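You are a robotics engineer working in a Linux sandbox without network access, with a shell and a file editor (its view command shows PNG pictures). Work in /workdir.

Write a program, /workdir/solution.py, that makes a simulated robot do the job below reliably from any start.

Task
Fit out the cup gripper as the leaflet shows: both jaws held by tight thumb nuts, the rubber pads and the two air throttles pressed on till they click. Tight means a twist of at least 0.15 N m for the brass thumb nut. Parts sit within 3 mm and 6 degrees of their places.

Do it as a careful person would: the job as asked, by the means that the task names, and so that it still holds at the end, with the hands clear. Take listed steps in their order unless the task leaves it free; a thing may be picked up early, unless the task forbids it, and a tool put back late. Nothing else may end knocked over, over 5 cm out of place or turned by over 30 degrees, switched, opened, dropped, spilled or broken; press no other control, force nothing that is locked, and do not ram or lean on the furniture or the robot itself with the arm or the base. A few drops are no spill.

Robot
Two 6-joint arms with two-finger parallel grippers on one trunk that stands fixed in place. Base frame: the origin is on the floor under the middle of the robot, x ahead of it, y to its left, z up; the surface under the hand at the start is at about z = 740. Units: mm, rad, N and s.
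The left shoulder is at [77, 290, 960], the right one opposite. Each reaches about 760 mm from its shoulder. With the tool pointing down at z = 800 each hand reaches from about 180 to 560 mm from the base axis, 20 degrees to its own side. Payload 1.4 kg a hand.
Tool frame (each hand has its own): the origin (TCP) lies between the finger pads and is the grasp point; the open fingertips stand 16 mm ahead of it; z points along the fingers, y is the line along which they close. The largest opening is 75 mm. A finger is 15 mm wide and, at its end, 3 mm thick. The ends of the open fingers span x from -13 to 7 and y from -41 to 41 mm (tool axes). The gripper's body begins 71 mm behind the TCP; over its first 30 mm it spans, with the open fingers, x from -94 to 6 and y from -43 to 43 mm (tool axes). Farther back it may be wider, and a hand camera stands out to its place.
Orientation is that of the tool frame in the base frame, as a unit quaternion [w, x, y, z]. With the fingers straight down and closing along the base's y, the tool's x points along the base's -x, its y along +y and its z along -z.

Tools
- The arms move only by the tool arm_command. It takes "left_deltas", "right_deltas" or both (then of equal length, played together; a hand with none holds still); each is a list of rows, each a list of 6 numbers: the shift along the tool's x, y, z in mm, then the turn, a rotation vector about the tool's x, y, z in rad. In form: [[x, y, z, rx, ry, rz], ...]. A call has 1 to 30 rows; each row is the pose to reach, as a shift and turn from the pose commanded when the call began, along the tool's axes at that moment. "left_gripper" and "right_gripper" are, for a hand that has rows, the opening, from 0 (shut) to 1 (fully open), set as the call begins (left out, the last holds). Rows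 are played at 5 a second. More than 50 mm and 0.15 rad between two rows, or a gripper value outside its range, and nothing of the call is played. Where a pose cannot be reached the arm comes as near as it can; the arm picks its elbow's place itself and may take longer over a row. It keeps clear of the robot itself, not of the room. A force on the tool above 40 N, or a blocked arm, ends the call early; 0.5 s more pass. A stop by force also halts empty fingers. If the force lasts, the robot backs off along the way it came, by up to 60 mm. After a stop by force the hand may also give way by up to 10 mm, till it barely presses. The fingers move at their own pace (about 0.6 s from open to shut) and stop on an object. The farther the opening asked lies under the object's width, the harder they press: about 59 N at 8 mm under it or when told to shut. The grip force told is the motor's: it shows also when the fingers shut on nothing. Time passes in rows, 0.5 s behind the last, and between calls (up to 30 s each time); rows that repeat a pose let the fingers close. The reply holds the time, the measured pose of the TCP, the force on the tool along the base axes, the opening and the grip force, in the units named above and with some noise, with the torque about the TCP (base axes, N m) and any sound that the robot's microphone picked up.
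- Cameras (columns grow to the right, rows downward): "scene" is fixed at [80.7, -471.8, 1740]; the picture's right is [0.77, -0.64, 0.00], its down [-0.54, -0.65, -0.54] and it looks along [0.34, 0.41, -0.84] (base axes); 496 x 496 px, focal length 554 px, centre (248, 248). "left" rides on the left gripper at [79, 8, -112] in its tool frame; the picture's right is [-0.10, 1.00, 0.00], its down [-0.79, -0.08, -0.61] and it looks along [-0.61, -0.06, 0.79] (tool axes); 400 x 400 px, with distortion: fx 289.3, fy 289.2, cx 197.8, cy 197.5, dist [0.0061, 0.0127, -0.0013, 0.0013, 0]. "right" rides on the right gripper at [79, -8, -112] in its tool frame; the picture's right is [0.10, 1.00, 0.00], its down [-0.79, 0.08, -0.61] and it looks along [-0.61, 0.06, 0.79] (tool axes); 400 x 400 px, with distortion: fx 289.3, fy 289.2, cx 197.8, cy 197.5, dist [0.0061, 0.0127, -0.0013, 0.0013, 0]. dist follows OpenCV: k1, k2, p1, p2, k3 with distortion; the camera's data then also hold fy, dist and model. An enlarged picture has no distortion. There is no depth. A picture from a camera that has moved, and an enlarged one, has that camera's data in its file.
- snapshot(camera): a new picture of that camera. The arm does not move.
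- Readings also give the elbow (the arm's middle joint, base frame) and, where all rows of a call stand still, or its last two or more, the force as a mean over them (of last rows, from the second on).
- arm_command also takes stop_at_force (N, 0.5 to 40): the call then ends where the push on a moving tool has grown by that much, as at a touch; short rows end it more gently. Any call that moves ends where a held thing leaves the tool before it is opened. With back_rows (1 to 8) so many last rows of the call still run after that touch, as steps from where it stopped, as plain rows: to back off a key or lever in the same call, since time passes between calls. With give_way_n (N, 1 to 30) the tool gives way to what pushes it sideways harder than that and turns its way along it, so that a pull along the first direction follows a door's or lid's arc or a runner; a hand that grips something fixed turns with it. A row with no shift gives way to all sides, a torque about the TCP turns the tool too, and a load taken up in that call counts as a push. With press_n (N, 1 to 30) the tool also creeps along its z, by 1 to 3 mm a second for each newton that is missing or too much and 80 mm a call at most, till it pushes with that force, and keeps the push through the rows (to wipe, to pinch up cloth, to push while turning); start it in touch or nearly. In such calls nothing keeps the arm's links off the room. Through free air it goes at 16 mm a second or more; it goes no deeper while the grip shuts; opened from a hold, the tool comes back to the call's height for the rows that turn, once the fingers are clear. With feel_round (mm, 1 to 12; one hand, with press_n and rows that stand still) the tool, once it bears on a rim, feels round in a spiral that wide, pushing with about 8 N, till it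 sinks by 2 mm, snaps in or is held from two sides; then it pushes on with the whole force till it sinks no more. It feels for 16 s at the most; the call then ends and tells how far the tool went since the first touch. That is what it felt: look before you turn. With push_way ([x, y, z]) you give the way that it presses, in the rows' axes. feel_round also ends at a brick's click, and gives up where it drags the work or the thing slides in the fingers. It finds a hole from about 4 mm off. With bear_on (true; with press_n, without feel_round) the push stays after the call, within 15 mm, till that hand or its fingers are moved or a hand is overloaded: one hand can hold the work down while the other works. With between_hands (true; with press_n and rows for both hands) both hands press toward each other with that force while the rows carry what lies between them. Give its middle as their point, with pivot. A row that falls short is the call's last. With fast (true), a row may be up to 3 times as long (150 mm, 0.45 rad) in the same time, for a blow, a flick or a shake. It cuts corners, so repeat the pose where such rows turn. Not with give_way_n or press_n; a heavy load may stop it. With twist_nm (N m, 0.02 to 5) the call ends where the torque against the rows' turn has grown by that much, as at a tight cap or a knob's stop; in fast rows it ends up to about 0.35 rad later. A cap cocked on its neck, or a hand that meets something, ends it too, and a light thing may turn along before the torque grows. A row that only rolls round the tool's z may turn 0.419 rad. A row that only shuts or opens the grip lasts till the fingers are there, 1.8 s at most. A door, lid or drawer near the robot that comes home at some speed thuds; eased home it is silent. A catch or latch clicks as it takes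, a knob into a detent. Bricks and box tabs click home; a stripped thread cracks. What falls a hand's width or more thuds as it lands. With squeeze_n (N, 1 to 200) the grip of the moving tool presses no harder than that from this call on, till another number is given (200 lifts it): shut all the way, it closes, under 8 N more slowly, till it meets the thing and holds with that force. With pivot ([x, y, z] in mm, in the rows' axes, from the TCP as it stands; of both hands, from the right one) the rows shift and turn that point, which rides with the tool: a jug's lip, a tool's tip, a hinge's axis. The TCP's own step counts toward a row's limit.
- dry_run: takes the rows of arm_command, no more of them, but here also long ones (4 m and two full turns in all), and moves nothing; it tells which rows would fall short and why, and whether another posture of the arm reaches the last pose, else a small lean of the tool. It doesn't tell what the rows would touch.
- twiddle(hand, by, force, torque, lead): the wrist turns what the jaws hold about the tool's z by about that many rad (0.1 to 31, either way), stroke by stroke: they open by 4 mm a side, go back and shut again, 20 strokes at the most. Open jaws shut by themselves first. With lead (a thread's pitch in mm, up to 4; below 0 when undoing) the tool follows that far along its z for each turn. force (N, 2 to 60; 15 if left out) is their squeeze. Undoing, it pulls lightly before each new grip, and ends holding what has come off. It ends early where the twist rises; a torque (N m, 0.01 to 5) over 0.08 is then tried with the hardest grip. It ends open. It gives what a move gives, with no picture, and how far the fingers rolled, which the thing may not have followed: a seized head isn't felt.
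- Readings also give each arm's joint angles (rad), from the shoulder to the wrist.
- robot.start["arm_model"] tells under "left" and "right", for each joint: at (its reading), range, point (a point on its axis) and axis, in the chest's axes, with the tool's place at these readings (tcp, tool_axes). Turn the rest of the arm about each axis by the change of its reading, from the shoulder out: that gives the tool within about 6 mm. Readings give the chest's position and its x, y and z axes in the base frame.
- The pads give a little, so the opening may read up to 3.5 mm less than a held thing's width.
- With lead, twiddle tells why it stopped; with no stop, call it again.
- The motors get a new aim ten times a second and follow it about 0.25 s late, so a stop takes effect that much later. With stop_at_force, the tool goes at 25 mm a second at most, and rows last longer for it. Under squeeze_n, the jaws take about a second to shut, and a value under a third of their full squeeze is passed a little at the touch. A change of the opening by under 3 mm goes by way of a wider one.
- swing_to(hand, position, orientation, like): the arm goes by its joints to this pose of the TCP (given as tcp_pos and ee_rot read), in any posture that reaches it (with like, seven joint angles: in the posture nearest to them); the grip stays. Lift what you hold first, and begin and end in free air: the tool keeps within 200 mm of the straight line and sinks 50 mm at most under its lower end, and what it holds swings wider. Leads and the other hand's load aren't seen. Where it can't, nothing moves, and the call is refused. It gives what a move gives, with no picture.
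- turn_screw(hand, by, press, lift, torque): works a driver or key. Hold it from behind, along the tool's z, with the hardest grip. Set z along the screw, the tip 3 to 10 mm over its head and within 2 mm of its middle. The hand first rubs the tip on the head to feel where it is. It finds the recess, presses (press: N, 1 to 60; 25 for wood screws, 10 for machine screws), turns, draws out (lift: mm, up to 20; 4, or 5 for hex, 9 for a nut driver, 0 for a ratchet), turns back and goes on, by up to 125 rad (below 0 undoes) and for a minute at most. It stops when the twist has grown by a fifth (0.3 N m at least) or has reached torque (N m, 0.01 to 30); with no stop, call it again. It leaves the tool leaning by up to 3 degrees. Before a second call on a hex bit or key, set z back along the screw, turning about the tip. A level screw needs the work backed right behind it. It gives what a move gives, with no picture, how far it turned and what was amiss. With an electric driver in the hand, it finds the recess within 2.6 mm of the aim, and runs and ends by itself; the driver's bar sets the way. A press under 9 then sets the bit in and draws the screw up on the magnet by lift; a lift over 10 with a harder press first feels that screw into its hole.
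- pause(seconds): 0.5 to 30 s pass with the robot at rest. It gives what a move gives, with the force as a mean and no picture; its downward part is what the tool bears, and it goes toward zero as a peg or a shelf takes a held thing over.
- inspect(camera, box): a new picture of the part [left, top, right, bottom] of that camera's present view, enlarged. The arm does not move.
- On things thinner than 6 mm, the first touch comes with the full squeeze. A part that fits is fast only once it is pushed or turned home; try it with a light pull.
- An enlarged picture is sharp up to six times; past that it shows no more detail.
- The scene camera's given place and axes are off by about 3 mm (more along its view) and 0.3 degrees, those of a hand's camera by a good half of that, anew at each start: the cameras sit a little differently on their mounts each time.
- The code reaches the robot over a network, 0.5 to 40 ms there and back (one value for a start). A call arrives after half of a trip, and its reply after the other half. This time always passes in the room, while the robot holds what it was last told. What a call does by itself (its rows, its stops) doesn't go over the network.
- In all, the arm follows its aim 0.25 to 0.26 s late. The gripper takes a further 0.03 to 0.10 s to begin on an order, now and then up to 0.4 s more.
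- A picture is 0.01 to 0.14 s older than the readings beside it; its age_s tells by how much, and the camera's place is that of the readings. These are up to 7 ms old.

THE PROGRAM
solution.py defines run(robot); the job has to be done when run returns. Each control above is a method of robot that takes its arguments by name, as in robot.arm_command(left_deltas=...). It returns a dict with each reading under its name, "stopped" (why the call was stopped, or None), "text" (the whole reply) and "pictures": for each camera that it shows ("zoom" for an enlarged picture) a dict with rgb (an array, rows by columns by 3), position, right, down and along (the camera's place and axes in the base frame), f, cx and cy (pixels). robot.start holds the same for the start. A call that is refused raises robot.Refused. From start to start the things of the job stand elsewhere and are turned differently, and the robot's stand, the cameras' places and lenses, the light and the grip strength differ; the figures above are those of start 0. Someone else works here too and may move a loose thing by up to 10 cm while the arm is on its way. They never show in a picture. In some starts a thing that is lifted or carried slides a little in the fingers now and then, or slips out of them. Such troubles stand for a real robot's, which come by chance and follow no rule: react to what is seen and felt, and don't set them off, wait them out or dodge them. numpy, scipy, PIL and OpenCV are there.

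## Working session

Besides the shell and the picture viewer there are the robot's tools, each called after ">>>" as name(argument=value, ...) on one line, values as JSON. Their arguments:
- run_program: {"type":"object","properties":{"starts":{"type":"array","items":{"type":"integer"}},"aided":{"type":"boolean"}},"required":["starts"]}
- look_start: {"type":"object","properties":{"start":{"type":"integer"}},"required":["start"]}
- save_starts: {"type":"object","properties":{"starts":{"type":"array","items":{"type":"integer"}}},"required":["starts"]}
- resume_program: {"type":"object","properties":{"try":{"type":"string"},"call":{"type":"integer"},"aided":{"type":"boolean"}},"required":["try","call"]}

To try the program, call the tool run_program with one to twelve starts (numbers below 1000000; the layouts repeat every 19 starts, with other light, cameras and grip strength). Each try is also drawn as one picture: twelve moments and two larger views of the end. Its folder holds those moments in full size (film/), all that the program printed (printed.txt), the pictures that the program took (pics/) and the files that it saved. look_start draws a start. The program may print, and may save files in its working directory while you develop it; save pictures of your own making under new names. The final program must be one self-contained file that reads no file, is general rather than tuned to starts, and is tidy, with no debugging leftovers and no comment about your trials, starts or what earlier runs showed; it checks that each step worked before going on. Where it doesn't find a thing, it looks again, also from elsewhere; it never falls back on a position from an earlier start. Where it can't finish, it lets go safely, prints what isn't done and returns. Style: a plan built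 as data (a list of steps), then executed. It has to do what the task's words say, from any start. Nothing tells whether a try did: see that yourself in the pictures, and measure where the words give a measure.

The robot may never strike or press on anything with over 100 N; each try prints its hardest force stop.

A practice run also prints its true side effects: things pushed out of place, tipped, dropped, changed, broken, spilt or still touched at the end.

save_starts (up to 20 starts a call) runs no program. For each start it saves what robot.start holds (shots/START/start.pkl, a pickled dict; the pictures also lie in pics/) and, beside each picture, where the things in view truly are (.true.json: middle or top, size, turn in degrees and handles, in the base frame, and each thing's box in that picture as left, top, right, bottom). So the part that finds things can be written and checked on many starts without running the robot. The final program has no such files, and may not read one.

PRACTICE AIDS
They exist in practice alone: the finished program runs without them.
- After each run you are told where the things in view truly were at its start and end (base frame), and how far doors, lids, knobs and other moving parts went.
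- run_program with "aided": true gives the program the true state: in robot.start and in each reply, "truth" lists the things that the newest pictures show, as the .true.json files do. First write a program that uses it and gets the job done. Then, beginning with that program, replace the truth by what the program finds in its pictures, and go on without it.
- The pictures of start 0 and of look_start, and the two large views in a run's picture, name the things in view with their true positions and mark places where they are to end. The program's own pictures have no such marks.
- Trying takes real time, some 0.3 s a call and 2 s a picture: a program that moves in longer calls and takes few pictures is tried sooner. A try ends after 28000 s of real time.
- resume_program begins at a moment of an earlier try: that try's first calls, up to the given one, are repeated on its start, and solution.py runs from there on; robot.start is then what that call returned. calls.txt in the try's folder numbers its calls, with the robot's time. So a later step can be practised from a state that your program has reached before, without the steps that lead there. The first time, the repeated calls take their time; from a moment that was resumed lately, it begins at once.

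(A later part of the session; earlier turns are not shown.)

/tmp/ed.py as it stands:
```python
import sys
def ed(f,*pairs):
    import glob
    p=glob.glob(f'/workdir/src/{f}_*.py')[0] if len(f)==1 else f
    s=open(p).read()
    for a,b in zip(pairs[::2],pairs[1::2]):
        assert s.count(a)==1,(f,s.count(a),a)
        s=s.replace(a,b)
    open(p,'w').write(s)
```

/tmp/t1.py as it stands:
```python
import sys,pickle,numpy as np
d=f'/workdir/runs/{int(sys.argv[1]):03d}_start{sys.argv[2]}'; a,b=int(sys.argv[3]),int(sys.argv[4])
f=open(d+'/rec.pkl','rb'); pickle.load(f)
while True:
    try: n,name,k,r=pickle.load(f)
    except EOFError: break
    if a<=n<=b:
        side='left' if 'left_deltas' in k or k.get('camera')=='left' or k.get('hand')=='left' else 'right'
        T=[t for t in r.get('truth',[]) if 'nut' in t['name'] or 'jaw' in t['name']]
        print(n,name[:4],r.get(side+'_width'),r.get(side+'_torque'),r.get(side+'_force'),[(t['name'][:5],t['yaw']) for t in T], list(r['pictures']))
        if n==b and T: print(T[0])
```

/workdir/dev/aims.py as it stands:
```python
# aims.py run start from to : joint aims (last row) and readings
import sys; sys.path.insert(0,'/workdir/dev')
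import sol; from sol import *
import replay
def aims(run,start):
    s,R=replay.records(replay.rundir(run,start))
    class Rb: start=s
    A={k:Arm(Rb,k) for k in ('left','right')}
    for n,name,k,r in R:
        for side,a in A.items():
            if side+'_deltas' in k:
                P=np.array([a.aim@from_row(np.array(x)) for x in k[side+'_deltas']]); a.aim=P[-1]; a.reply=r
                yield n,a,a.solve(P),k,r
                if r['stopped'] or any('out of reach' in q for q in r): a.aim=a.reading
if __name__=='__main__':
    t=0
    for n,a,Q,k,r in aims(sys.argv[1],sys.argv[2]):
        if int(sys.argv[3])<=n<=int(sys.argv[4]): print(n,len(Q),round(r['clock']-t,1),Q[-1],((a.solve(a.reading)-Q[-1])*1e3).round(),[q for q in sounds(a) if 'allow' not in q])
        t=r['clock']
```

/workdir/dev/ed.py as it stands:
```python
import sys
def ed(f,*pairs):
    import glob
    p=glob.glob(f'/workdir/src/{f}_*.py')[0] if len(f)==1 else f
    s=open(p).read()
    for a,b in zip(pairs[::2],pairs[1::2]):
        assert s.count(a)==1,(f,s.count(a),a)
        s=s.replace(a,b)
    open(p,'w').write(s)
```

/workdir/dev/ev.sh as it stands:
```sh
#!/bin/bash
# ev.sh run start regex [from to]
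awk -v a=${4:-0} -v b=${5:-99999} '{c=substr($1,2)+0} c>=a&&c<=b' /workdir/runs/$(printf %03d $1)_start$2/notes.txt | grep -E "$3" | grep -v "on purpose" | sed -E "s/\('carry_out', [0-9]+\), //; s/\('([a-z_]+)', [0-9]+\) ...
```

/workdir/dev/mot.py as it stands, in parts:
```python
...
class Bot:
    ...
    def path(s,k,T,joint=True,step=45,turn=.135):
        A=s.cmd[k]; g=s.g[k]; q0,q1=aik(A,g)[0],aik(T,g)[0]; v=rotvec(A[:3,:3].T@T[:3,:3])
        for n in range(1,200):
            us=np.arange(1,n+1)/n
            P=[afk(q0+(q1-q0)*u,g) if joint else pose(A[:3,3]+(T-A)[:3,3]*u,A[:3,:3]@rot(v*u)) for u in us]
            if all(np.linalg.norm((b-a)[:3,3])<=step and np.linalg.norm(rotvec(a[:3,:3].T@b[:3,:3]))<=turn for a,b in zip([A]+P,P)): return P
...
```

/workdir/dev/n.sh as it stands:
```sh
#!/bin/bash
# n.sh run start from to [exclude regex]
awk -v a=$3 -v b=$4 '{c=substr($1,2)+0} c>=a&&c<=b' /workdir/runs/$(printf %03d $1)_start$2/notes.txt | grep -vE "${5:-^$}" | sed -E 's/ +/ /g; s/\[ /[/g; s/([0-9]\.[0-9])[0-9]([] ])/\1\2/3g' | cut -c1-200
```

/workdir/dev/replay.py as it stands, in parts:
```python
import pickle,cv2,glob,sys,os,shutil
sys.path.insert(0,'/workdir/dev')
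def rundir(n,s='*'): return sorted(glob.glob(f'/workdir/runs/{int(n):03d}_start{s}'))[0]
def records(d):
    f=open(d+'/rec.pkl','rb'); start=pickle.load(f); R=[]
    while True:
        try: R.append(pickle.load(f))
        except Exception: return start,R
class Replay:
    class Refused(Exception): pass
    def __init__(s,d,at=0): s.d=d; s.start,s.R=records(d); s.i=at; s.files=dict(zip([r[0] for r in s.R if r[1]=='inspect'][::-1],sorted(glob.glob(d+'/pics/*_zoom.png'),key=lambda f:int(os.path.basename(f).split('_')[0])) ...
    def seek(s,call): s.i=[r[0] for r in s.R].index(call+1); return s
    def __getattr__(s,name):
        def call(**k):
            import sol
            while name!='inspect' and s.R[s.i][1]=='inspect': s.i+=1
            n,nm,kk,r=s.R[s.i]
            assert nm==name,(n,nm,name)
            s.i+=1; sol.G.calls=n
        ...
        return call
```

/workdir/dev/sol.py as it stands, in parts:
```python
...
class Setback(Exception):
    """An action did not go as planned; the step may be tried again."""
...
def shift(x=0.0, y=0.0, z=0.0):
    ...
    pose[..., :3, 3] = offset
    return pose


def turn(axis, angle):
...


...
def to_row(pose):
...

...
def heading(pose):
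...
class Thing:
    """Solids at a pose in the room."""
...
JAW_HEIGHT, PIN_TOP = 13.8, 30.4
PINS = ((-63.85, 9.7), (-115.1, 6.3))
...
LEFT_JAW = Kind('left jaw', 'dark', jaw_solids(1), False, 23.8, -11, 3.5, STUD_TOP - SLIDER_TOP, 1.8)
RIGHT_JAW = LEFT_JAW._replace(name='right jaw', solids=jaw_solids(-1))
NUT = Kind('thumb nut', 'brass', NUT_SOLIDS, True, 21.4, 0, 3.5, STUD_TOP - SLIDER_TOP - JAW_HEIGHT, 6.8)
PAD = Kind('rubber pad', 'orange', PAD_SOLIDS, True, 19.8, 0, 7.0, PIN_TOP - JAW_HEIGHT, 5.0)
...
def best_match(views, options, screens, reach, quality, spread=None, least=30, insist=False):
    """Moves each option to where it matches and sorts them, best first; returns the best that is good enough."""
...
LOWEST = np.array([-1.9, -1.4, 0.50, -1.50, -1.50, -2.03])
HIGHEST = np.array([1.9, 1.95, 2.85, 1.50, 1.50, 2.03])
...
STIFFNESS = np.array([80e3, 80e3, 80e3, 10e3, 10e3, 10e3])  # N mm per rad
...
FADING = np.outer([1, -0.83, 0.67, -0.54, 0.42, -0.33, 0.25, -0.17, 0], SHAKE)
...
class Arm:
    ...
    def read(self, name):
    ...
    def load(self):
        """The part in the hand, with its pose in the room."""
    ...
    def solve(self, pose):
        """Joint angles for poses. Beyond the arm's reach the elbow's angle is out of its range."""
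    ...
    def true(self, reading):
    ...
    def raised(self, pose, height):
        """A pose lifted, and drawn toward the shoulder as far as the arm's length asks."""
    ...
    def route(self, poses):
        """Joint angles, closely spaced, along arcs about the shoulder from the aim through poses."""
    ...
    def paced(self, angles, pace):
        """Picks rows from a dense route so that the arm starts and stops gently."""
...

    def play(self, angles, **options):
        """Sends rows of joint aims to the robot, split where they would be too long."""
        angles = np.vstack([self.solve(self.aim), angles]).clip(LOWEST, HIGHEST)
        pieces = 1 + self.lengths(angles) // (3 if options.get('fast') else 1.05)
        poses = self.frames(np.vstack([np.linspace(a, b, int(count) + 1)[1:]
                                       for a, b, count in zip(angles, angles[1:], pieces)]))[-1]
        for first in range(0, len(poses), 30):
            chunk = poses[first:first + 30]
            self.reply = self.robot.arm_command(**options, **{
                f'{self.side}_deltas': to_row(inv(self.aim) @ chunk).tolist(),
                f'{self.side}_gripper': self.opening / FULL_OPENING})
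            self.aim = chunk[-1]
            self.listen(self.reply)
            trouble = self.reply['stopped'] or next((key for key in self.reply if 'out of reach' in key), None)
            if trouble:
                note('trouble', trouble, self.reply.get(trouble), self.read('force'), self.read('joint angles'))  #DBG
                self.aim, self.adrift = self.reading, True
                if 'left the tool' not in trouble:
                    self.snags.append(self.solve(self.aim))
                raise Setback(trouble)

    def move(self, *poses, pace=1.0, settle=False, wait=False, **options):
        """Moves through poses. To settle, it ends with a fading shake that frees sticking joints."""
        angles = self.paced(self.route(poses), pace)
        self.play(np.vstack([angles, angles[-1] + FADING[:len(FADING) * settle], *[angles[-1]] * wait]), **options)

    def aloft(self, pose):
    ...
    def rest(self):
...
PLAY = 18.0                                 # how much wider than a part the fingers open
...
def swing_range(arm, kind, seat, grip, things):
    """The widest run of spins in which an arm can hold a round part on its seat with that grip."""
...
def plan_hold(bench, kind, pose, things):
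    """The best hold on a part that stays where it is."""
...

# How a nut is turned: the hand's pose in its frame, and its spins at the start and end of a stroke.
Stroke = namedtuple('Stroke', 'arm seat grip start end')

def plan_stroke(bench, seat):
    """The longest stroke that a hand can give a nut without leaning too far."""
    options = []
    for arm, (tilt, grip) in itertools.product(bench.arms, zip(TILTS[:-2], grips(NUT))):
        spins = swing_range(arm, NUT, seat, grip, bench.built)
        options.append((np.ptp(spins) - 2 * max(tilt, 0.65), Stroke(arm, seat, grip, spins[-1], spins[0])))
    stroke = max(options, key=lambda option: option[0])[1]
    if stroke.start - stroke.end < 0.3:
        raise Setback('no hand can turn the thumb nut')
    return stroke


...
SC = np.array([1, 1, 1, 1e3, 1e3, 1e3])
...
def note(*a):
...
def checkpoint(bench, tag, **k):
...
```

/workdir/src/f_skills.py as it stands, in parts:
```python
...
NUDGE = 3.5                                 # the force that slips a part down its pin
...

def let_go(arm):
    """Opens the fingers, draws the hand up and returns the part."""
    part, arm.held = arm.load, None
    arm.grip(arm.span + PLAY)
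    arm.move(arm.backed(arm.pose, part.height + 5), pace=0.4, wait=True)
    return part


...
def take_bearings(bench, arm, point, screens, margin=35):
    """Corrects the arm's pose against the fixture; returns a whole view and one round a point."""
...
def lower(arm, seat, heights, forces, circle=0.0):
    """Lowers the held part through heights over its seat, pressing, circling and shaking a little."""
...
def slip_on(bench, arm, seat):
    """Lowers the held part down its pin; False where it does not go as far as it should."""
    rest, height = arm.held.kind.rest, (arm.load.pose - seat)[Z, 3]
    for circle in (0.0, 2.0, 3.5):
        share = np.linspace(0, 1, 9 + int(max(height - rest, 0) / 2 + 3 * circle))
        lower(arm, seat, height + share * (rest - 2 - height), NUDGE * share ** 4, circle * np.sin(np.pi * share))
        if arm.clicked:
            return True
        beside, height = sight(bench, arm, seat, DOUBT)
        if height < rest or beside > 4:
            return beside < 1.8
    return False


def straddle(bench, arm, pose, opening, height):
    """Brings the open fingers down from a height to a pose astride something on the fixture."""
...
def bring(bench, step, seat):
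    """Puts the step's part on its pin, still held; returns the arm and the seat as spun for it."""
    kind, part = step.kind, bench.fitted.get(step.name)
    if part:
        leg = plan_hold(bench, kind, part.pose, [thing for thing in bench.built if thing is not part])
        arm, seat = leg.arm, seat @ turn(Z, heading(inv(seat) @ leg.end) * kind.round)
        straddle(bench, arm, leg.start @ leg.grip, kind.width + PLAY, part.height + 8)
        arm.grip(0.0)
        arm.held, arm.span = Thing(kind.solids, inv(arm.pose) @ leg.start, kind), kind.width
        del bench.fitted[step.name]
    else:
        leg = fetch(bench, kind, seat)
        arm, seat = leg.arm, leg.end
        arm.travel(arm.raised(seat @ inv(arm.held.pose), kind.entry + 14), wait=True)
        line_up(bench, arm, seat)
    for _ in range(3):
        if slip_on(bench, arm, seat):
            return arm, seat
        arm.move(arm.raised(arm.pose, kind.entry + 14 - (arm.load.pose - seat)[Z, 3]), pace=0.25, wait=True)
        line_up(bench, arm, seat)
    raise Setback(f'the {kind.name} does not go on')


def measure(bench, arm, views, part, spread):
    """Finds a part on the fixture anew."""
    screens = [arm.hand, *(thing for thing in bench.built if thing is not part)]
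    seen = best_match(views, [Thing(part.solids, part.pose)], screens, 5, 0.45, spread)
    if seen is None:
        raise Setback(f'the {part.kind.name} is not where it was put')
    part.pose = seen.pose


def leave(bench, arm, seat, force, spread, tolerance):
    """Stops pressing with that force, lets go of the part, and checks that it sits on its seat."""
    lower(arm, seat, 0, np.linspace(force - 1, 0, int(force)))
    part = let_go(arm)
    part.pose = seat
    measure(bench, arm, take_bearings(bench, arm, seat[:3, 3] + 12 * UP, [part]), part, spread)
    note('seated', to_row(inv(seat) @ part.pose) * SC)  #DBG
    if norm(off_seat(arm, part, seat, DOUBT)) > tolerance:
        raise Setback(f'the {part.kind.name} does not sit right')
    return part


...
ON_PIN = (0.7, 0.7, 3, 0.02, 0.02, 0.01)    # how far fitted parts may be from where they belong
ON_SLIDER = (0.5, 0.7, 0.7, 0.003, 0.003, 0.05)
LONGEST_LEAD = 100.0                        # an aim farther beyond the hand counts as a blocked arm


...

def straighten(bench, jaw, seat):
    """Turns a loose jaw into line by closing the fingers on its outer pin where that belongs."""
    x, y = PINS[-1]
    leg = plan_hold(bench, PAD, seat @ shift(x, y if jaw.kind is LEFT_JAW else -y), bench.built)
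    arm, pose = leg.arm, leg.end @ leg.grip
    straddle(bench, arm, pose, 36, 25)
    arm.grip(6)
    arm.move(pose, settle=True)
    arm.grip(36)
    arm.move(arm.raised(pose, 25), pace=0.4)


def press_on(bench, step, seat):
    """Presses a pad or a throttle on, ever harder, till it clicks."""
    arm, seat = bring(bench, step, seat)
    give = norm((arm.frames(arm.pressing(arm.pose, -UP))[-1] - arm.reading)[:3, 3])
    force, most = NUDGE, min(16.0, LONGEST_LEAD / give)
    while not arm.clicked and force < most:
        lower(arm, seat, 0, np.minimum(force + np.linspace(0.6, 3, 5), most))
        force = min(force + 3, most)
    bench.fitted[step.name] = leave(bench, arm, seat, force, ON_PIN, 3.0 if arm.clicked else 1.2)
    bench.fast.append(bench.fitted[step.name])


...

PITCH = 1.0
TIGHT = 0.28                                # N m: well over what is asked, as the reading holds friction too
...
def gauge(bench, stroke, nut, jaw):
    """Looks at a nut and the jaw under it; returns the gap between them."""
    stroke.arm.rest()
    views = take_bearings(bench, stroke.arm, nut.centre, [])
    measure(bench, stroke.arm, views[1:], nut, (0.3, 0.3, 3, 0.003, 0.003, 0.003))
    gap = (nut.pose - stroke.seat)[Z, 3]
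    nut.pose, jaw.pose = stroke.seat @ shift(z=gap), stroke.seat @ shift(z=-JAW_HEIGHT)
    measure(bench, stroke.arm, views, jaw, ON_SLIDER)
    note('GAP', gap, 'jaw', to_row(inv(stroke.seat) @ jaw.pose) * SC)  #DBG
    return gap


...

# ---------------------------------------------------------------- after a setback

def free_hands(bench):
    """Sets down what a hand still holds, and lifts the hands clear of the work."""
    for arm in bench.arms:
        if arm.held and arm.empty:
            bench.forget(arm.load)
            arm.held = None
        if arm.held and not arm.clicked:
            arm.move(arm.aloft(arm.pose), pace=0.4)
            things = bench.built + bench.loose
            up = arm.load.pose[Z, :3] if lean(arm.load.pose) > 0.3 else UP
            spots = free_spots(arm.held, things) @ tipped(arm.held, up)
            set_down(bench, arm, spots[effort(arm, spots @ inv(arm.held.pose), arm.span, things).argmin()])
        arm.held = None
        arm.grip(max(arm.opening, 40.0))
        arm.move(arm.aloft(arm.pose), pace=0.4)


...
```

```bash
cd /workdir && dev/ev.sh 27 49 'leg|GAP|bear' 190 250; python3 dev/th.py 27 49 'left gripper' 150 270 | sed -E "s/ [0-9]+ 14[0-9] [0-9]+ \('tilt[^|]*//g"; python3 dev/th.py 27 45 'right gripper' 290 620 | sed -E "s/ [0-9]+ 14[0-9] [0-9]+ \('tilt[^|]*//g";  dev/ev.sh 27 45 'leg' 400 600; python3 /tmp/t1.py 27 49 195 204 | cut -c1-110
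```

```text
[199 289s] bearings 0.85 155 [-0.64 0.02 0.02] [-0.18 0.73 1.55]
[199 289s] GAP 0.45 jaw [0.3 0.04 -13 0.28 -0.21 -26]
[199 289s] leg rubber pad [0.82 0.8 ] 0.79 right tilt 0.4 at [0. 0. 15] 19 from [473 -7.97 819 ] 0.66 0.0 to [473 -7.97 819 ] 0.66 0.0 True
[202 292s] bearings 0.77 169 [-2.82 3.06 0.87] [0.77 -1.81 0.48]
[210 305s] bearings 0.88 149 [0.57 2.19 0.43] [-2.42 1.48 5.75]
[214 309s] bearings 0.83 159 [-0.61 0.93 0.44] [5.1 -9.12 -0.09]
[214 309s] GAP 0.87 jaw [-0.08 -0.15 -13 -0.05 3. -27]
[219 315s] bearings 0.88 159 [-0.15 -1.26 -1.16] [-1.42 -1.59 0.11]
[219 315s] GAP 0.82 jaw [-0.15 -0.54 -13 -0.1 5.54 -37]
[219 315s] leg rubber pad [0.98 0.97] 0.96 right tilt 0.4 at [0. 0. 15] 19 from [473 -7.97 819 ] 0.66 0.0 to [473 -7.97 819 ] 0.66 0.0 True
[222 318s] bearings 0.83 157 [-2.53 3.11 0.86] [-0.29 -1.3 0.71]
[230 330s] bearings 0.92 164 [0.64 1.71 0.66] [-1.57 -0.37 4.16]
[234 334s] bearings 0.83 162 [-0.93 1.2 -0.31] [3.88 -9.08 2.2 ]
[234 334s] GAP 0.74 jaw [-0.1 -0.63 -13 -0.31 4.71 -38]
[234 334s] leg rubber pad [0.96 0.95] 0.94 right tilt 0.4 at [0. 0. 15] 19 from [473 -7.97 819 ] 0.66 0.0 to [473 -7.97 819 ] 0.66 0.0 True
[237 338s] bearings 0.83 162 [-2.31 2.81 0.71] [2.17 -2.51 1.4 ]
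[245 350s] bearings 0.86 150 [0.79 2.4 0.74] [-1.29 0.85 2.67]
[249 354s] bearings 0.84 163 [-0.99 0.91 0.16] [0.43 -5.88 4. ]
[249 354s] GAP 0.58 jaw [-0.13 -0.14 -13 0.05 3.58 -28]
187 530 10 821 -91.0| 190 530 10 821 -92.0| 205 529 9 821 -91.0| 252 529 10 821 -91.0| 255 529 10 821 -92.0| 
396 528 -69 821 -89.0| 400 529 -70 821 -89.0| 409 528 -70 821 -89.0| 413 529 -70 821 -88.0| 428 528 -68 821 -90.0| 439 528 -67 821 -92.0| 440 529 -69 821 -89.0| 
[423 677s] leg rubber pad [1.05 0.68] 0.68 right tilt 0.3 at [0. 0. 15] 19 from [488 -60 819 ] 0.54 0.0 to [488 -60 819 ] 0.54 0.0 True
[548 843s] leg rubber pad [1.07 0.7 ] 0.69 right tilt 0.4 at [0. 0. 15] 19 from [488 -60 819 ] 0.54 0.0 to [488 -60 819 ] 0.54 0.0 True
[563 866s] leg rubber pad [1.03 0.67] 0.66 right tilt 0.4 at [0. 0. 15] 19 from [488 -60 819 ] 0.54 0.0 to [488 -60 819 ] 0.54 0.0 True
195 arm_ 20.9 [0.14, -0.12, 0.03] [-7.0, -5.6, -0.5] [('left ', -92.0), ('right', -90.0), ('brass', 2.0), ('br
196 arm_ 30.8 [0.05, -0.01, 0.04] [0.9, -0.1, -0.5] [('left ', -92.0), ('right', -90.0), ('brass', 2.0), ('bra
197 arm_ 30.8 [0.01, -0.04, 0.02] [-7.1, -2.7, -0.4] [('left ', -92.0), ('right', -90.0), ('brass', 2.0), ('br
198 insp None None None [('left ', -92.0), ('right', -90.0), ('brass', 2.0), ('brass', -67.0)] ['zoom']
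199 insp None None None [('left ', -92.0), ('right', -90.0), ('brass', 2.0), ('brass', -67.0)] ['zoom']
200 arm_ 35.9 [0.03, -0.04, 0.03] [-4.2, -4.4, -0.8] [('left ', -92.0), ('right', -90.0), ('brass', 2.0), ('br
201 insp None None None [('left ', -92.0), ('right', -90.0), ('brass', 2.0), ('brass', -67.0)] ['zoom']
202 insp None None None [('left ', -92.0), ('right', -90.0), ('brass', 2.0), ('brass', -67.0)] ['zoom']
203 arm_ 35.9 [-0.01, -0.02, 0.0] [-0.4, 0.5, 0.9] [('left ', -92.0), ('right', -90.0), ('brass', 2.0), ('bras
204 arm_ 7.1 [0.0, -0.01, -0.01] [-0.2, -0.2, 0.1] [('left ', -91.0), ('right', -90.0), ('brass', 2.0), ('bras
{'name': 'left gripper jaw', 'centre': [530.0, 10.0, 821.0], 'size': [35.0, 142.0, 30.0], 'yaw': -91.0, 'tilt'
```

```bash
cd /workdir && cp -r src dev/src_run27 && python3 - <<'E'
import sys,re; sys.path.insert(0,'dev')
from ed import ed
s=open('src/f_skills.py').read()
a=s.index('PITCH = 1.0'); b=s.index('# ---------------------------------------------------------------- after a setback')
s=s[:a]+'''LEAD = 1.0 / (2 * np.pi)                    # how far the thread goes down in one rad
TIGHT = 420.0                               # N mm: well over what is asked, as the wrist's friction counts too
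SNUG = 1.0                                  # the gap under a nut from which on it is turned with a firm grip
ASKEW = 0.018                               # a jaw that is turned by more than this is set straight
LIGHT_GRIP, LET_GO = NUT.width - 2.6, NUT.width + 9


def swing(stroke, start, end, opening, gap):
    """Sets the fingers and swings the hand round a nut. Open, it rises on the way and settles at the end."""
    arm, free = stroke.arm, opening > NUT.width
    phase = np.linspace(0, 2 * np.pi, int(5 + 4 * abs(end - start)))
    spins = start + (end - start) * (phase - np.sin(phase)) / (2 * np.pi)
    heights = gap + free * (1 + 3 * (1 - np.cos(phase)))
    arm.opening = opening
    arm.play(arm.angles(stroke.seat @ turn(Z, spins) @ shift(z=heights) @ stroke.grip), settle=free, fast=True)
    note('swing', end, arm.read('torque'), arm.read('force'), arm.read('width'), arm.read('grasp_force'), to_row(inv(stroke.seat @ turn(Z, end) @ shift(z=gap)) @ arm.pose @ inv(stroke.grip)) * SC)  #DBG


def start_nut(bench, step, seat):
    """Sets a nut on the stud and gives it a first turn, so that the thread takes."""
    arm, spun = bring(bench, step, seat)
    gap, grip = (arm.load.pose - seat)[Z, 3], inv(arm.held.pose)
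    lower(arm, spun, gap, np.linspace(NUDGE - 1, 0, 3))
    end = np.clip(swing_range(arm, NUT, spun, grip, [])[0], -1.4, -0.4)
    swing(Stroke(arm, spun, grip, 0, end / 2, end), 0, end, 0, gap - 3)
    if comes_away(arm):
        raise Setback('the thread has not taken the thumb nut')
    nut = let_go(arm)
    nut.pose = seat @ shift(z=gap)
    return nut


def gauge(bench, stroke, nut, jaw):
    """Looks at a nut and the jaw under it; returns the gap between them."""
    stroke.arm.rest()
    views = take_bearings(bench, stroke.arm, nut.centre, [])
    measure(bench, stroke.arm, views[1:], nut, (0.3, 0.3, 3, 0.003, 0.003, 0.003))
    gap = (nut.pose - stroke.seat)[Z, 3]
    nut.pose = stroke.seat @ shift(z=gap)
    measure_jaw(bench, stroke.arm, views, jaw, stroke.seat)
    note('GAP', gap, 'jaw', to_row(inv(stroke.seat) @ jaw.pose) * SC)  #DBG
    return gap


def run_down(bench, stroke, nut, jaw):
    """Turns a nut with a light grip, stroke by stroke, till it is seen to be nearly down."""
    straddle(bench, stroke.arm, nut.pose @ shift(z=1) @ turn(Z, stroke.middle) @ stroke.grip, LET_GO + 6, 20)
    for _ in range(8):
        gap = gauge(bench, stroke, nut, jaw)
        if gap < SNUG:
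            return
        strokes = int(min(gap - SNUG / 2, 2.5) / LEAD / (stroke.start - stroke.end))
        spins = [stroke.middle, stroke.end, *(stroke.start, stroke.end) * strokes, stroke.middle]
        for start, end in zip(spins, spins[1:]):
            gap -= LEAD * max(start - end, 0)
            swing(stroke, start, end, LIGHT_GRIP if start > end else LET_GO, gap)
        nut.pose = stroke.seat @ shift(z=gap)
    raise Setback('the thumb nut does not run down')


def tighten(stroke):
    """Turns a nut by small steps with a firm grip till the soft wrist is wound up by a tight twist."""
    arm, end = stroke.arm, max(stroke.end, stroke.middle - 0.75)
    for _ in range(18):
        arm.grip(0.0)
        if not -3 < arm.read('width') - NUT.width < 0.6:
            raise Setback('the fingers did not close on the thumb nut')
        twists = [0.0]  #DBG
        for spin in np.linspace(stroke.middle, end, 7)[1:]:
            goal = stroke.seat @ turn(Z, spin) @ shift(z=1.5) @ stroke.grip
            arm.play([arm.angles(goal)])
            twists.append(heading(arm.pose @ inv(goal)) * 10)  #DBG
            if tight := heading(arm.pose @ inv(goal)) * STIFFNESS[-1] > TIGHT:
                break
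        note('twists', np.array(twists), 'read', arm.read('torque')[Z], 'z', (arm.pose - goal)[Z, 3] + 1.5)  #DBG
        arm.grip(LET_GO)
        swing(stroke, spin, stroke.middle, LET_GO, 0.5)
        if tight:
            return
    raise Setback('the thumb nut does not get tight')


def screw_on(bench, step, seat):
    """Runs a thumb nut down its stud and tightens it, with the jaw under it in line."""
    if step.name not in bench.fitted:
        bench.fitted[step.name] = start_nut(bench, step, seat)
    nut, jaw, stroke = bench.fitted[step.name], bench.fitted[step.jaw], plan_stroke(bench, seat)
    note('stroke', stroke.arm.side, np.arccos(-stroke.grip[2, 2]), stroke.start, stroke.end)  #DBG
    run_down(bench, stroke, nut, jaw)
    for _ in range(3):
        if abs(heading(inv(seat) @ jaw.pose)) > ASKEW:
            straighten(bench, jaw, seat)
            run_down(bench, stroke, nut, jaw)
    checkpoint(bench, 'near', stroke=stroke)  #DBG
    tighten(stroke)
    if gauge(bench, stroke, nut, jaw) > 1.2 * SNUG:
        raise Setback('the thumb nut has jammed above the jaw')
    stroke.arm.move(stroke.arm.raised(stroke.arm.pose, 20), pace=0.4)
    bench.fast += [jaw, nut]


'''+s[b:]
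a=s.index('def straighten('); b=s.index('def press_on(')
s=s[:a]+'''def measure_jaw(bench, arm, views, jaw, seat):
    """Finds anew how far a jaw is turned about the stud with that seat for a nut; returns the angle."""
    askew = heading(inv(seat) @ jaw.pose)
    poses = seat @ shift(z=-JAW_HEIGHT) @ turn(Z, [askew, 0.04, -0.04])
    measure(bench, arm, views, jaw, ON_SLIDER, poses)
    return heading(inv(seat) @ jaw.pose)


def straighten(bench, jaw, seat):
    """Takes a loose jaw by its outer pin and turns it till it is seen to be in line."""
    x, y = PINS[-1]
    pin = jaw.pose @ shift(x, y if jaw.kind is LEFT_JAW else -y, JAW_HEIGHT)
    leg = plan_hold(bench, PAD, pin, bench.built)
    arm = leg.arm
    straddle(bench, arm, leg.end @ leg.grip, PAD.width + PLAY, 25)
    arm.grip(5)
    for _ in range(6):
        askew = measure_jaw(bench, arm, take_bearings(bench, arm, jaw.centre, [], 50), jaw, seat)
        note('askew', askew * 1e3)  #DBG
        if abs(askew) < ASKEW / 3:
            break
        arm.move(seat @ turn(Z, -0.8 * askew) @ inv(seat) @ arm.true(arm.aim), settle=True)
    arm.grip(PAD.width + PLAY)
    arm.move(arm.raised(arm.pose, 25), pace=0.4)


'''+s[b:]
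open('src/f_skills.py','w').write(s)
ed('f', '''def measure(bench, arm, views, part, spread):
    """Finds a part on the fixture anew."""
    screens = [arm.hand, *(thing for thing in bench.built if thing is not part)]
    seen = best_match(views, [Thing(part.solids, part.pose)], screens, 5, 0.45, spread)
''','''def measure(bench, arm, views, part, spread, poses):
    """Finds a part on the fixture anew, near one of some poses."""
    screens = [arm.hand, *(thing for thing in bench.built if thing is not part)]
    seen = best_match(views, [Thing(part.solids, pose) for pose in poses], screens, 5, 0.45, spread)
''',
"[part]), part, spread)", "[part]), part, spread, [seat])",
"nut, (0.3, 0.3, 3, 0.003, 0.003, 0.003))", "nut, ON_STUD, [nut.pose])",
"""0.003, 0.003, 0.05)
""", """0.003, 0.003, 0.05)
ON_STUD = (0.3, 0.3, 3, 0.003, 0.003, 0.003)
""",
"""        if height < rest or beside > 4:
            return beside < 1.8
""", """        if beside > 4 or (beside < 1.8 and height < rest):
            return beside < 4
""",
'''def let_go(arm):''', '''def comes_away(arm):
    """Pulls lightly at the held part; where it stays put, the hand eases off again."""
    start = arm.pose
    arm.move(arm.raised(start, 25), pace=0.3, wait=True)
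    note('pull', (arm.pose - start)[:3, 3], arm.read('force'))  #DBG
    if (arm.pose - start)[Z, 3] > 6:
        return True
    arm.move(start, pace=0.3)
    return False


def let_go(arm):''',
"""        arm.move(arm.raised(arm.pose, kind.entry + 14 - (arm.load.pose - seat)[Z, 3]), pace=0.25, wait=True)
        line_up""", """        if not comes_away(arm):
            return arm, seat
        line_up""",
"""        if arm.held and not arm.clicked:
""", """        if arm.held and not arm.clicked and comes_away(arm):
""")
ed('f', """        if slip_on(bench, arm, seat):
            return arm, seat
        if not comes_away(arm):
""", """        if slip_on(bench, arm, seat) or not comes_away(arm):
""")
ed('b', "JAW_HEIGHT, 6.8)", "JAW_HEIGHT, 7.6)")
ed('e', """and its spins at the start and end of a stroke.
Stroke = namedtuple('Stroke', 'arm seat grip start end')""", """and its spins in the course of a stroke.
Stroke = namedtuple('Stroke', 'arm seat grip start middle end')""",
"""        options.append((np.ptp(spins) - 2 * max(tilt, 0.65), Stroke(arm, seat, grip, spins[-1], spins[0])))
""", """        stroke = Stroke(arm, seat, grip, spins[-1], spins.mean(), spins[0])
        options.append((np.ptp(spins) - 2 * max(tilt, 0.65), stroke))
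""")
ed('d', '''    def play(self, angles, **options):
        """Sends rows of joint aims to the robot, split where they would be too long."""
        angles = np.vstack([self.solve(self.aim), angles]).clip(LOWEST, HIGHEST)
''', '''    def play(self, angles, settle=False, wait=False, **options):
        """Sends rows of joint aims to the robot. To settle, a fading shake at the end frees sticking joints."""
        angles = np.vstack([self.solve(self.aim), angles, angles[-1] + FADING[:len(FADING) * settle],
                            *[angles[-1]] * wait]).clip(LOWEST, HIGHEST)
''', '''    def move(self, *poses, pace=1.0, settle=False, wait=False, **options):
        """Moves through poses. To settle, it ends with a fading shake that frees sticking joints."""
        angles = self.paced(self.route(poses), pace)
        self.play(np.vstack([angles, angles[-1] + FADING[:len(FADING) * settle], *[angles[-1]] * wait]), **options)
''', '''    def move(self, *poses, pace=1.0, **options):
        self.play(self.paced(self.route(poses), pace), **options)
''')
E
./build.sh; dev/n.sh 27 47 440 500 'search|bearings' | cut -c1-150 | tail -32; dev/n.sh 27 45 775 800 'search' | cut -c1-160;  dev/ev.sh 27 50 'HEARD|seated|CHECK' 360
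```

```text
1765 solution.py
[446 670s] gripped 18.2 56.6
[448 672s] held 0.74 0.747 [0.07 -0.0 0.2 0.0 -0.4 0. ]
[451 675s] held 0.688 0.705 [0.02 -0.01 0.0 0.0 0.1 -0.0]
[451 675s] sight [2.84 2.05 33.2 10.2 -3.8 -5.6] F [-0.5 0. 0.6]
[454 679s] held 0.74 0.729 [0.02 -0.0 -0. 0.0 0.2 -0.0]
[454 679s] sight [-0.44 -0.63 21.1 -4.3 2.3 -5.6] F [0.9 0.6 -0.5]
[455 684s] lower 3.0 3.5 [2.07 0.7 2. 4.07 -2.5 5.8] F [-1.5 0.9 1.2]
[457 684s] held 0.708 0.719 [-0.01 0. -0.02 0.0 -0.2 -0.0]
[457 684s] sight [2.95 0.2 3.64 7.1 -6.7 8.4] F [-1.5 0.9 1.2]
[458 687s] HEARD snap
[458 687s] lower 0 6.5 [2.78 -0.42 -1.9 5.3 -0.6 2.3 ] F [-0.5 0.9 2.7]
[459 689s] lower 0 0.0 [4.34 -0.15 0.1 3.4 -12.8 6.1] F [0.5 0.5 -1.8]
[463 692s] SETBACK the rubber pad is not where it was put [('carry_out', 1656), ('press_on', 1476), ('leave', 1437), ('measure', 1428)]
[467 697s] CHECKPOINT begin right outer pad
[471 704s] on seat [0.85 0.41 -0.7 0.1 -11.2 3.1]
[471 704s] leg rubber pad [1.29 0.92] 0.915 right tilt 0.3 at [0. 0. 15.1] 19.8 from [480.0 -65.3 818.5] 0.0 0.011 to [480.0 -65.3 818.5] 0.0 0.011 Tr
[477 717s] lower 3.0 3.5 [0.42 -0.98 -1.1 -3.5 0.7 -0.6] F [-1.3 0.2 1. ]
[479 717s] held 0.214 0.595 [0.34 0.45 -0.1 -1.3 24.4 0.8]
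[479 717s] sight [0.8 -0.11 -1.21 -2.7 25.0 0.7] F [-1.3 0.2 1. ]
[480 721s] lower 0 6.5 [0.52 2.09 -1.8 1.8 -2.9 5.8] F [-4. -2.6 5.7]
[481 722s] lower 0 9.5 [0.75 1.12 -2.1 1.0 3.0 -0.4] F [1.1 0.1 9.5]
[482 724s] lower 0 12.5 [0.23 0.84 -2.7 1.0 3.0 -0.4] F [-1.2 0. 11.3]
[483 725s] lower 0 15.5 [-0.28 1.44 -3.2 -1.5 5.0 3.1] F [-3.7 -2.3 14.9]
[484 727s] lower 0 16.0 [-0.03 1.26 -3.1 0.7 6.9 1.5] F [1.1 0.1 15. ]
[485 730s] lower 0 0.0 [1.38 1.13 -0.8 2.4 -3.2 1.9] F [2. 0.2 1. ]
[489 733s] seated [0.53 0.03 -0.9 -2.7 -10.0 -0.1]
[489 733s] CHECKPOINT begin left inner pad
[493 740s] leg rubber pad [1.72 7.08] 1.716 left tilt 0.5 at [0. 0. 15.8] 19.8 from [437.9 255.8 740.2] -0.197 0.026 to [527.9 20.8 819.6] -0.495 0.00
[495 742s] pick 0 miss [-3.52 2.42 -39.7] part [437.3 256.1 737.2 0.0 0.0 -0.2 ]
[497 746s] pick 1 miss [-0.75 1.44 0.1] part [437.1 256.2 738.2 0.0 0.0 -0.2]
[498 747s] gripped 18.5 55.3
[500 748s] held 0.323 0.76 [0.52 0.1 0.5 14.8 -10.2 -10.6]
[776 1174s] bearings 0.67 566 [0.2 -1.4 1.7] [0.93 -5.8 -2.4]
[776 1174s] held 0.596 0.592 [-0. 0.01 -0.01 0.0 -0.0 -0.0]
[776 1174s] sight [-5.37 3.77 14.6 5.3 4.2 1.6] F [-2.5 -1.2 0.1]
[777 1179s] lower 3.0 3.5 [-2.4 -1.55 10.44 -12.6 -10.1 -1.8] F [-4.2 0. 2.5]
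[779 1179s] bearings 0.68 528 [0.12 0.2 -0.2] [-2.2 3.2 -1.3]
[779 1179s] held 0.545 0.653 [-0.32 0.08 0.0 2.1 2.8 -0.9]
[779 1179s] sight [-2.93 -1.49 10.6 -12.2 -10.9 -1.4] F [-4.2 0. 2.5]
[780 1185s] lower 3.0 3.5 [-2.84 0.1 9.12 -10.1 -5.8 -3.0] F [-3. -1.6 2.4]
[782 1185s] bearings 0.64 534 [-1.03 0.5 -1.5] [-1.0 3.1 2.3]
[782 1185s] held 0.598 0.612 [0.04 -0.02 -0.0 -0.1 0.4 0.1]
[782 1185s] sight [-2.74 -1.1 10.67 -12.5 -7.7 -5.3 ] F [-3. -1.6 2.4]
[783 1192s] lower 3.0 3.5 [-2.8 -0.25 11.69 -9.8 -7.2 -1.7] F [-5.7 -2.9 5. ]
[785 1192s] bearings 0.69 526 [-1.28 1.1 0.9] [-0.6 -2.6 2.6]
[785 1192s] held 0.598 0.661 [-0.02 0.04 -0. 0.6 -0.2 -0.2]
[785 1192s] sight [-3.18 -1.83 10.7 -6.5 -6.7 -4.6] F [-5.7 -2.9 5. ]
[788 1197s] bearings 0.73 539 [-0.41 -2.1 -1.2] [3.2 4.6 -3.4]
[788 1197s] held 0.631 0.612 [0.01 -0.01 0.0 -0.1 0.0 0.0]
[788 1197s] sight [-9.11 2.7 21.79 -3.7 5.2 3.1] F [-6.4 -2.8 -0.2]
[788 1197s] SETBACK the blue throttle has slid too far in the fingers [('carry_out', 1656), ('press_on', 1470), ('bring', 1419), ('line_up', 1369)]
[793 1205s] held 0.648 0.661 [-0. 0. -0.03 -0.04 0.1 0.0]
[794 1209s] set down [426.83 150.04 740.9 0. -0.0 1.0] [0.4 -1.3 0.6]
[798 1214s] CHECKPOINT begin blue throttle
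[365 575s] CHECKPOINT begin right inner pad
[387 601s] HEARD snap
[392 605s] seated [0.75 -0.01 -0.87 5.2 2.95 -0.11]
[392 605s] CHECKPOINT begin right outer pad
[412 633s] HEARD snap
[417 638s] seated [0.44 -0.24 -0.85 8.07 7.74 0. ]
[417 638s] CHECKPOINT begin left inner pad
[435 662s] HEARD snap
[440 666s] seated [0.3 -0.11 -0.51 -0.89 0.28 0.14]
[440 666s] CHECKPOINT begin left outer pad
[465 703s] HEARD snap
[466 705s] HEARD pop
[470 708s] seated [0.16 -0.22 0.77 1.96 3.03 -0.43]
[470 708s] CHECKPOINT begin blue throttle
[509 770s] HEARD snap
[514 774s] seated [-0.46 -0.03 0.41 0.34 -1.11 0. ]
[514 774s] CHECKPOINT begin red throttle
[536 810s] HEARD snap
[541 814s] seated [-0.21 0.04 0.19 2.44 -2.11 0.01]
[541 814s] CHECKPOINT end
```

```bash
cd /workdir && grep -c "HEARD.*snap" runs/*/notes.txt | awk -F: '{s+=$2} END{print s}'; grep "HEARD" runs/*/notes.txt | grep -vE "HEARD (snap|thud)$" | cut -c1-100; dev/n.sh 27 50 458 470 'search' | cut -c1-150;  dev/n.sh 27 45 735 776 'search|held|pick' | cut -c1-190; dev/ev.sh 27 45 'leg|sight' 798 840; grep -hE "lower 0 0.0" runs/027_*/notes.txt | sed -E 's/.*F \[//; s/\]//' | awk '{print $3}' | sort -n | tr '\n' ' '; echo;  grep -hE "seated" runs/027_*/notes.txt | sed -E 's/.*seated \[//; s/\]//' | awk '{print $3}' | tr '\n' ' '
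```

```text
208
runs/020_start1/notes.txt:[473 684s] HEARD pop
runs/020_start1/notes.txt:[523 752s] HEARD pop
runs/020_start1/notes.txt:[636 913s] HEARD pop
runs/020_start3/notes.txt:[532 821s] HEARD pop
runs/020_start3/notes.txt:[564 862s] HEARD pop
runs/020_start3/notes.txt:[647 978s] HEARD pop
runs/023_start1/notes.txt:[146 164s] HEARD thud, thud
runs/023_start37/notes.txt:[250 298s] HEARD thud, thud
runs/027_start50/notes.txt:[466 705s] HEARD pop
[458 691s] bearings 0.85 1194 [0.63 -0.7 0.5] [-2.6 5.4 0.9]
[458 691s] held 0.667 0.656 [-0.01 -0.01 -0.0 -0.0 0.3 0.0]
[458 691s] sight [0.56 0.76 33.8 2.6 -11.5 -2.2] F [0.2 0.4 0.6]
[461 695s] bearings 0.82 1092 [0.48 1.2 0.4] [1.7 2.6 1.9]
[461 695s] held 0.74 0.75 [-0. -0.0 -0.0 -0.0 0.2 0.0]
[461 695s] sight [-0.26 -0.73 23.1 1.2 -3.5 -1.3] F [-0.9 1.4 0.4]
[462 700s] lower 3.0 3.5 [-0.4 -0.41 3.2 -0.69 0.7 -3.7] F [1.7 -0.4 1.3]
[464 700s] bearings 0.76 851 [-0.76 0.0 -0.7] [1.5 4.2 2.9]
[464 700s] held 0.719 0.708 [-0.01 0.02 -0.0 0.0 -0.5 -0.0]
[464 700s] sight [0.35 -0.18 3.9 -0.6 -4.3 -6.6] F [1.7 -0.4 1.3]
[465 703s] HEARD snap
[465 703s] lower 0 6.5 [0.16 -0.72 -1.8 -6.5 -3.3 -8.9] F [3.4 -2.6 4.6]
[466 705s] HEARD pop
[466 705s] lower 0 0.0 [2.05 0.24 2.4 1.8 -8.4 -6.1] F [0.6 -0.4 -0.8]
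[470 708s] bearings 0.83 1230 [1.01 0.4 0.4 ] [-4.2 -9.3 -3.5]
[470 708s] seated [0.16 -0.22 0.7 1.9 3.0 -0.4]
[470 708s] CHECKPOINT begin blue throttle
[738 1099s] gripped 16.7 58.3
[743 1104s] bearings 0.7 508 [4.09 1.65 2.5] [2.1 1.2 3.1]
[743 1104s] sight [-5.78 0.24 27.2 -12.2 -1.4 -0.4] F [2.5 0.9 0.9]
[746 1110s] bearings 0.71 553 [6.44 4.4 5.9] [6. -13.5 -1.2]
[746 1110s] sight [-7.31 2.98 17.6 -0.0 -0.0 4.0] F [7.6 2.7 -0.2]
[749 1116s] bearings 0.69 502 [0.69 -2.4 0.5] [0.5 -0.0 -2.2]
[749 1116s] sight [-2.29 2.16 25.9 -14.7 -14.2 0.3] F [4.9 1.4 0.3]
[750 1122s] lower 3.0 3.5 [-12.51 6.18 -5.8 18.1 39.1 -9.0] F [4.2 1.8 -0.2]
[752 1122s] bearings 0.58 574 [-1.32 2.5 -2.0] [-3.5 3.5 5.2]
[752 1122s] sight [-14.04 3.82 -3.8 16.8 34.2 -14.2] F [4.2 1.8 -0.2]
[755 1128s] bearings 0.71 671 [-5.45 -4.5 -3.7] [-0.2 8.3 -1.2]
[755 1128s] sight [-19.48 7.68 17.8 23.5 51.1 -13.4 ] F [-1.1 -0.6 -0.7]
[758 1133s] bearings 0.5 547 [7.41 2.36 4.8] [25.1 -9.1 -4.1]
[758 1133s] sight [-7.36 3.9 19.68 -10.6 11.9 5.2] F [6.1 2.4 -0.4]
[761 1140s] bearings 0.57 564 [-0.52 1.3 0.6] [-18.5 -4.0 5.7]
[761 1140s] sight [-5.13 1.94 13.8 10.8 -16.6 -3.3] F [4. 0.5 -1.1]
[762 1147s] lower 3.0 3.5 [-4.75 -0.27 9.0 -7.2 -14.3 2.8] F [4.7 0.9 1.9]
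[764 1147s] bearings 0.69 531 [-1.39 -0.4 -1.5] [-5.1 4.5 -0.7]
[764 1147s] sight [-3.65 -1.29 10.5 -8.7 -20.9 3.5] F [4.7 0.9 1.9]
[765 1154s] lower 3.0 3.5 [-12.89 6.48 -1.1 22.7 31.0 -4.4 ] F [-8.3 -3. 3.4]
[767 1154s] bearings 0.58 592 [0.38 -0.4 2.7] [3.5 -7.0 1.6]
[767 1154s] sight [-10.01 7.96 -3.6 52.0 -8.9 -18.9] F [-8.3 -3. 3.4]
[770 1160s] bearings 0.68 680 [-5.28 -3.5 -6.4] [-6.2 15.1 -5.0]
[770 1160s] sight [-17.64 10.5 21.97 32.0 49.5 -1.8] F [-2. -1.2 -1.7]
[773 1169s] bearings 0.65 579 [3.82 3.0 0.3] [0.8 -0.4 2.0]
[773 1169s] sight [-7.75 3.52 14.3 5.4 2.8 -0.0] F [-2.9 -1.6 -0.8]
[776 1174s] bearings 0.67 566 [0.2 -1.4 1.7] [0.93 -5.8 -2.4]
[776 1174s] sight [-5.37 3.77 14.6 5.3 4.2 1.6] F [-2.5 -1.2 0.1]
[805 1226s] leg blue throttle [7.33 14] 7.33 left tilt 0.78 at [0. 0. 18] 17 from [424 148 740] 0.35 0.00 to [654 15 802 ] -0.50 0.0 True
[820 1249s] sight [0.04 -4.09 25 -3.64 -0.91 -5.02] F [0. 0.6 0.6]
[823 1253s] sight [1.18 0.02 15 2.47 7.92 -5.73] F [1.3 -2.1 -0.1]
[834 1270s] leg red throttle [23 5.77] 5.76 right tilt 0.74 at [0. 0. 18] 17 from [566 -175 741] 0.29 0.01 to [655 -50 802 ] 0.54 0.0 True
-3. -2.9 -2.7 -2.4 -2.3 -2.2 -2. -1.9 -1.9 -1.8 -1.8 -1.7 -1.7 -1.6 -1.5 -1.5 -1.5 -1.4 -1.4 -1.3 -1.3 -1.2 -1.2 -1.1 -1.1 -1. -1. -0.9 -0.9 -0.9 -0.9 -0.8 -0.8 -0.8 -0.8 -0.7 -0.6 -0.6 -0.6 -0.6 -0.6 -0.6 -0.5 -0.4 -0.4 -0.4 -0.3 -0.3 -0.3 -0.3 -0.3 -0.2 -0.2 -0.1 -0.1 -0.1 -0.1 -0.1 0. 0. 0.1 0.1 0.1 0.1 0.2 0.2 0.2 0.2 0.2 0.3 0.3 0.3 0.3 0.4 0.4 0.4 0.5 0.5 0.5 0.6 0.6 0.6 0.7 0.7 0.8 0.9 0.9 1. 1. 1. 1.1 1.3 1.5 1.8 1.9 2. 2.6 
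-0.02 -0.24 -0.7 -0.41 -0.5 -0.36 0.48 0.16 0. -0.01 -1.4 -1.3 -1.2 -1.53 0.03 0.19 0.05 -0.18 -1.44 -1.64 -1.22 -1.72 0.13 -0.06 -0.13 0.1 -1.2 -2.3 -1.97 -3.11 0.21 0.17 -0.18 -0. -1.26 -2.39 -1.2 -2.28 0.08 -0.14 -0.07 -0.22 -0.55 -0.97 0.52 1.55 0.26 0.25 -0.11 -0.11 -1.62 -1.3 -0.81 -1.23 -0.08 0.03 -0.03 0.02 -1.65 -2.14 -1.29 -1.8 0.35 0.2 -0.06 -0.15 -0.44 -0.98 -1.19 -2.48 0.11 0.2 -0.14 -0.11 -0.75 -0.57 -0.26 -0.62 0.14 0.25 -0.21 -0.13 -0.52 -0.2 -0.72 -1.02 0.24 -0.01 -0.06 -0.24 -0.87 -0.85 -0.51 0.77 0.41 0.19 
```

```bash
cd /workdir && dev/ev.sh 27 45 'leg' 700 760; python3 dev/aims.py 27 45 741 760 | cut -c1-130; grep -h "leg .*True$" runs/02[27]_*/notes.txt | sed -E 's/.*leg ([a-z]+ [a-z]+) \[[^]]*\] ([0-9.]+) ([a-z]+) tilt ([0-9.]+).*/\2 \1 \3 \4/' | sort -rn | head -24 | tr '\n' ';'; cat > /tmp/e.py <<'E'
import sys,glob,re; sys.path.insert(0,'/workdir/dev')
from aims import *
rows=[]
for run in (22,27):
  for d in sorted(glob.glob(f'/workdir/runs/0{run}_*')):
    st=d.split('start')[1]; t=0
    for n,a,Q,k,r in aims(run,st):
        if len(Q)>9 and np.allclose(Q[-2]-Q[-1],FADING[-2],atol=1.2e-3) and not r['stopped']:
            rows.append((Q[-1][2],norm((a.reading-a.aim)[:3,3]),r['clock']-t-len(Q)*.2,Q[-1][3]))
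        t=r['clock']
R=np.array(rows)
for lo,hi in zip([.4,.52,.56,.6,.64,.68,.72,.76,.8,.9,1.1,1.5],[.52,.56,.6,.64,.68,.72,.76,.8,.9,1.1,1.5,3]):
    m=(R[:,0]>=lo)&(R[:,0]<hi)
    if m.any(): print(lo,hi,m.sum(),np.percentile(R[m,1],[50,90,100]))
E
python3 /tmp/e.py
```

```text
[707 1056s] leg rubber pad [1.36 174] 1.35 left tilt 0.4 at [0. 0. 15] 19 from [476 355 740] 0.07 0.03 to [487 17 818] -0.32 0.00 True
[733 1088s] leg blue throttle [285 14 294 16] 14 right tilt 0.95 at [0. 0. 18] 17 from [732 -287 740] -0.03 0.00 to [654 15 802 ] 1.06 0.0 True
741 15 3.6 [ 0.36  1.26  0.59  0.55  0.53 -0.4 ] [ -5.  -5. -12.  20.   1.  -5.] []
744 15 5.6 [ 0.36  1.31  0.5   0.59  0.54 -0.4 ] [ -1.  -1. -10.  10.   2.  -4.] []
747 11 5.8 [ 0.36  1.3   0.5   0.58  0.53 -0.4 ] [ -3.  -4. -14.   8.  -0.  -3.] []
750 19 5.9 [ 0.36  1.35  0.5   0.6   0.52 -0.4 ] [ -1. -25.   9.  -8.   5.  -2.] []
753 8 6.1 [ 0.35  1.21  0.63  0.59  0.52 -0.4 ] [-2. 19. -9. 18. -0. -1.] []
756 16 5.4 [ 0.36  1.31  0.5   0.59  0.54 -0.4 ] [-4. -4. -6.  6.  5. -6.] []
759 12 7.0 [ 0.35  1.31  0.5   0.56  0.55 -0.38] [ -1.  16. -17.   8.   3.  -3.] []
14.779 blue throttle right 0.958;14.497 red throttle right 0.958;14.409 blue throttle right 0.958;10.336 thumb nut right 0.873;10.27 thumb nut right 0.873;9.869 thumb nut left 0.873;9.681 blue throttle left 0.873;9.49 thumb nut right 0.745;9.055 thumb nut right 0.83;9.045 thumb nut right 0.788;8.831 red throttle right 0.83;8.762 red throttle right 0.83;8.738 blue throttle right 0.83;8.272 thumb nut right 0.745;8.184 red throttle right 0.788;8.013 thumb nut right 0.745;7.783 left jaw right 0.83;7.757 thumb nut right 0.703;7.639 left jaw right 0.83;7.538 thumb nut left 0.788;7.42 red throttle right 0.83;7.33 blue throttle left 0.788;7.306 thumb nut right 0.745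;7.041 thumb nut right 0.66;0.4 0.52 6 [ 4.75  8.82 11.07]
0.52 0.56 1 [2.13 2.13 2.13]
0.56 0.6 3 [3.03 3.34 3.42]
0.6 0.64 3 [1.97 4.51 5.14]
0.64 0.68 10 [2.09 4.74 5.06]
0.68 0.72 27 [2.46 4.91 5.6 ]
0.72 0.76 42 [1.6  3.79 5.56]
0.76 0.8 42 [2.45 4.43 5.63]
0.8 0.9 95 [2.43 4.46 5.8 ]
0.9 1.1 147 [2.08 4.1  7.35]
1.1 1.5 171 [1.86 3.34 7.19]
1.5 3 322 [1.62 3.21 7.75]
```

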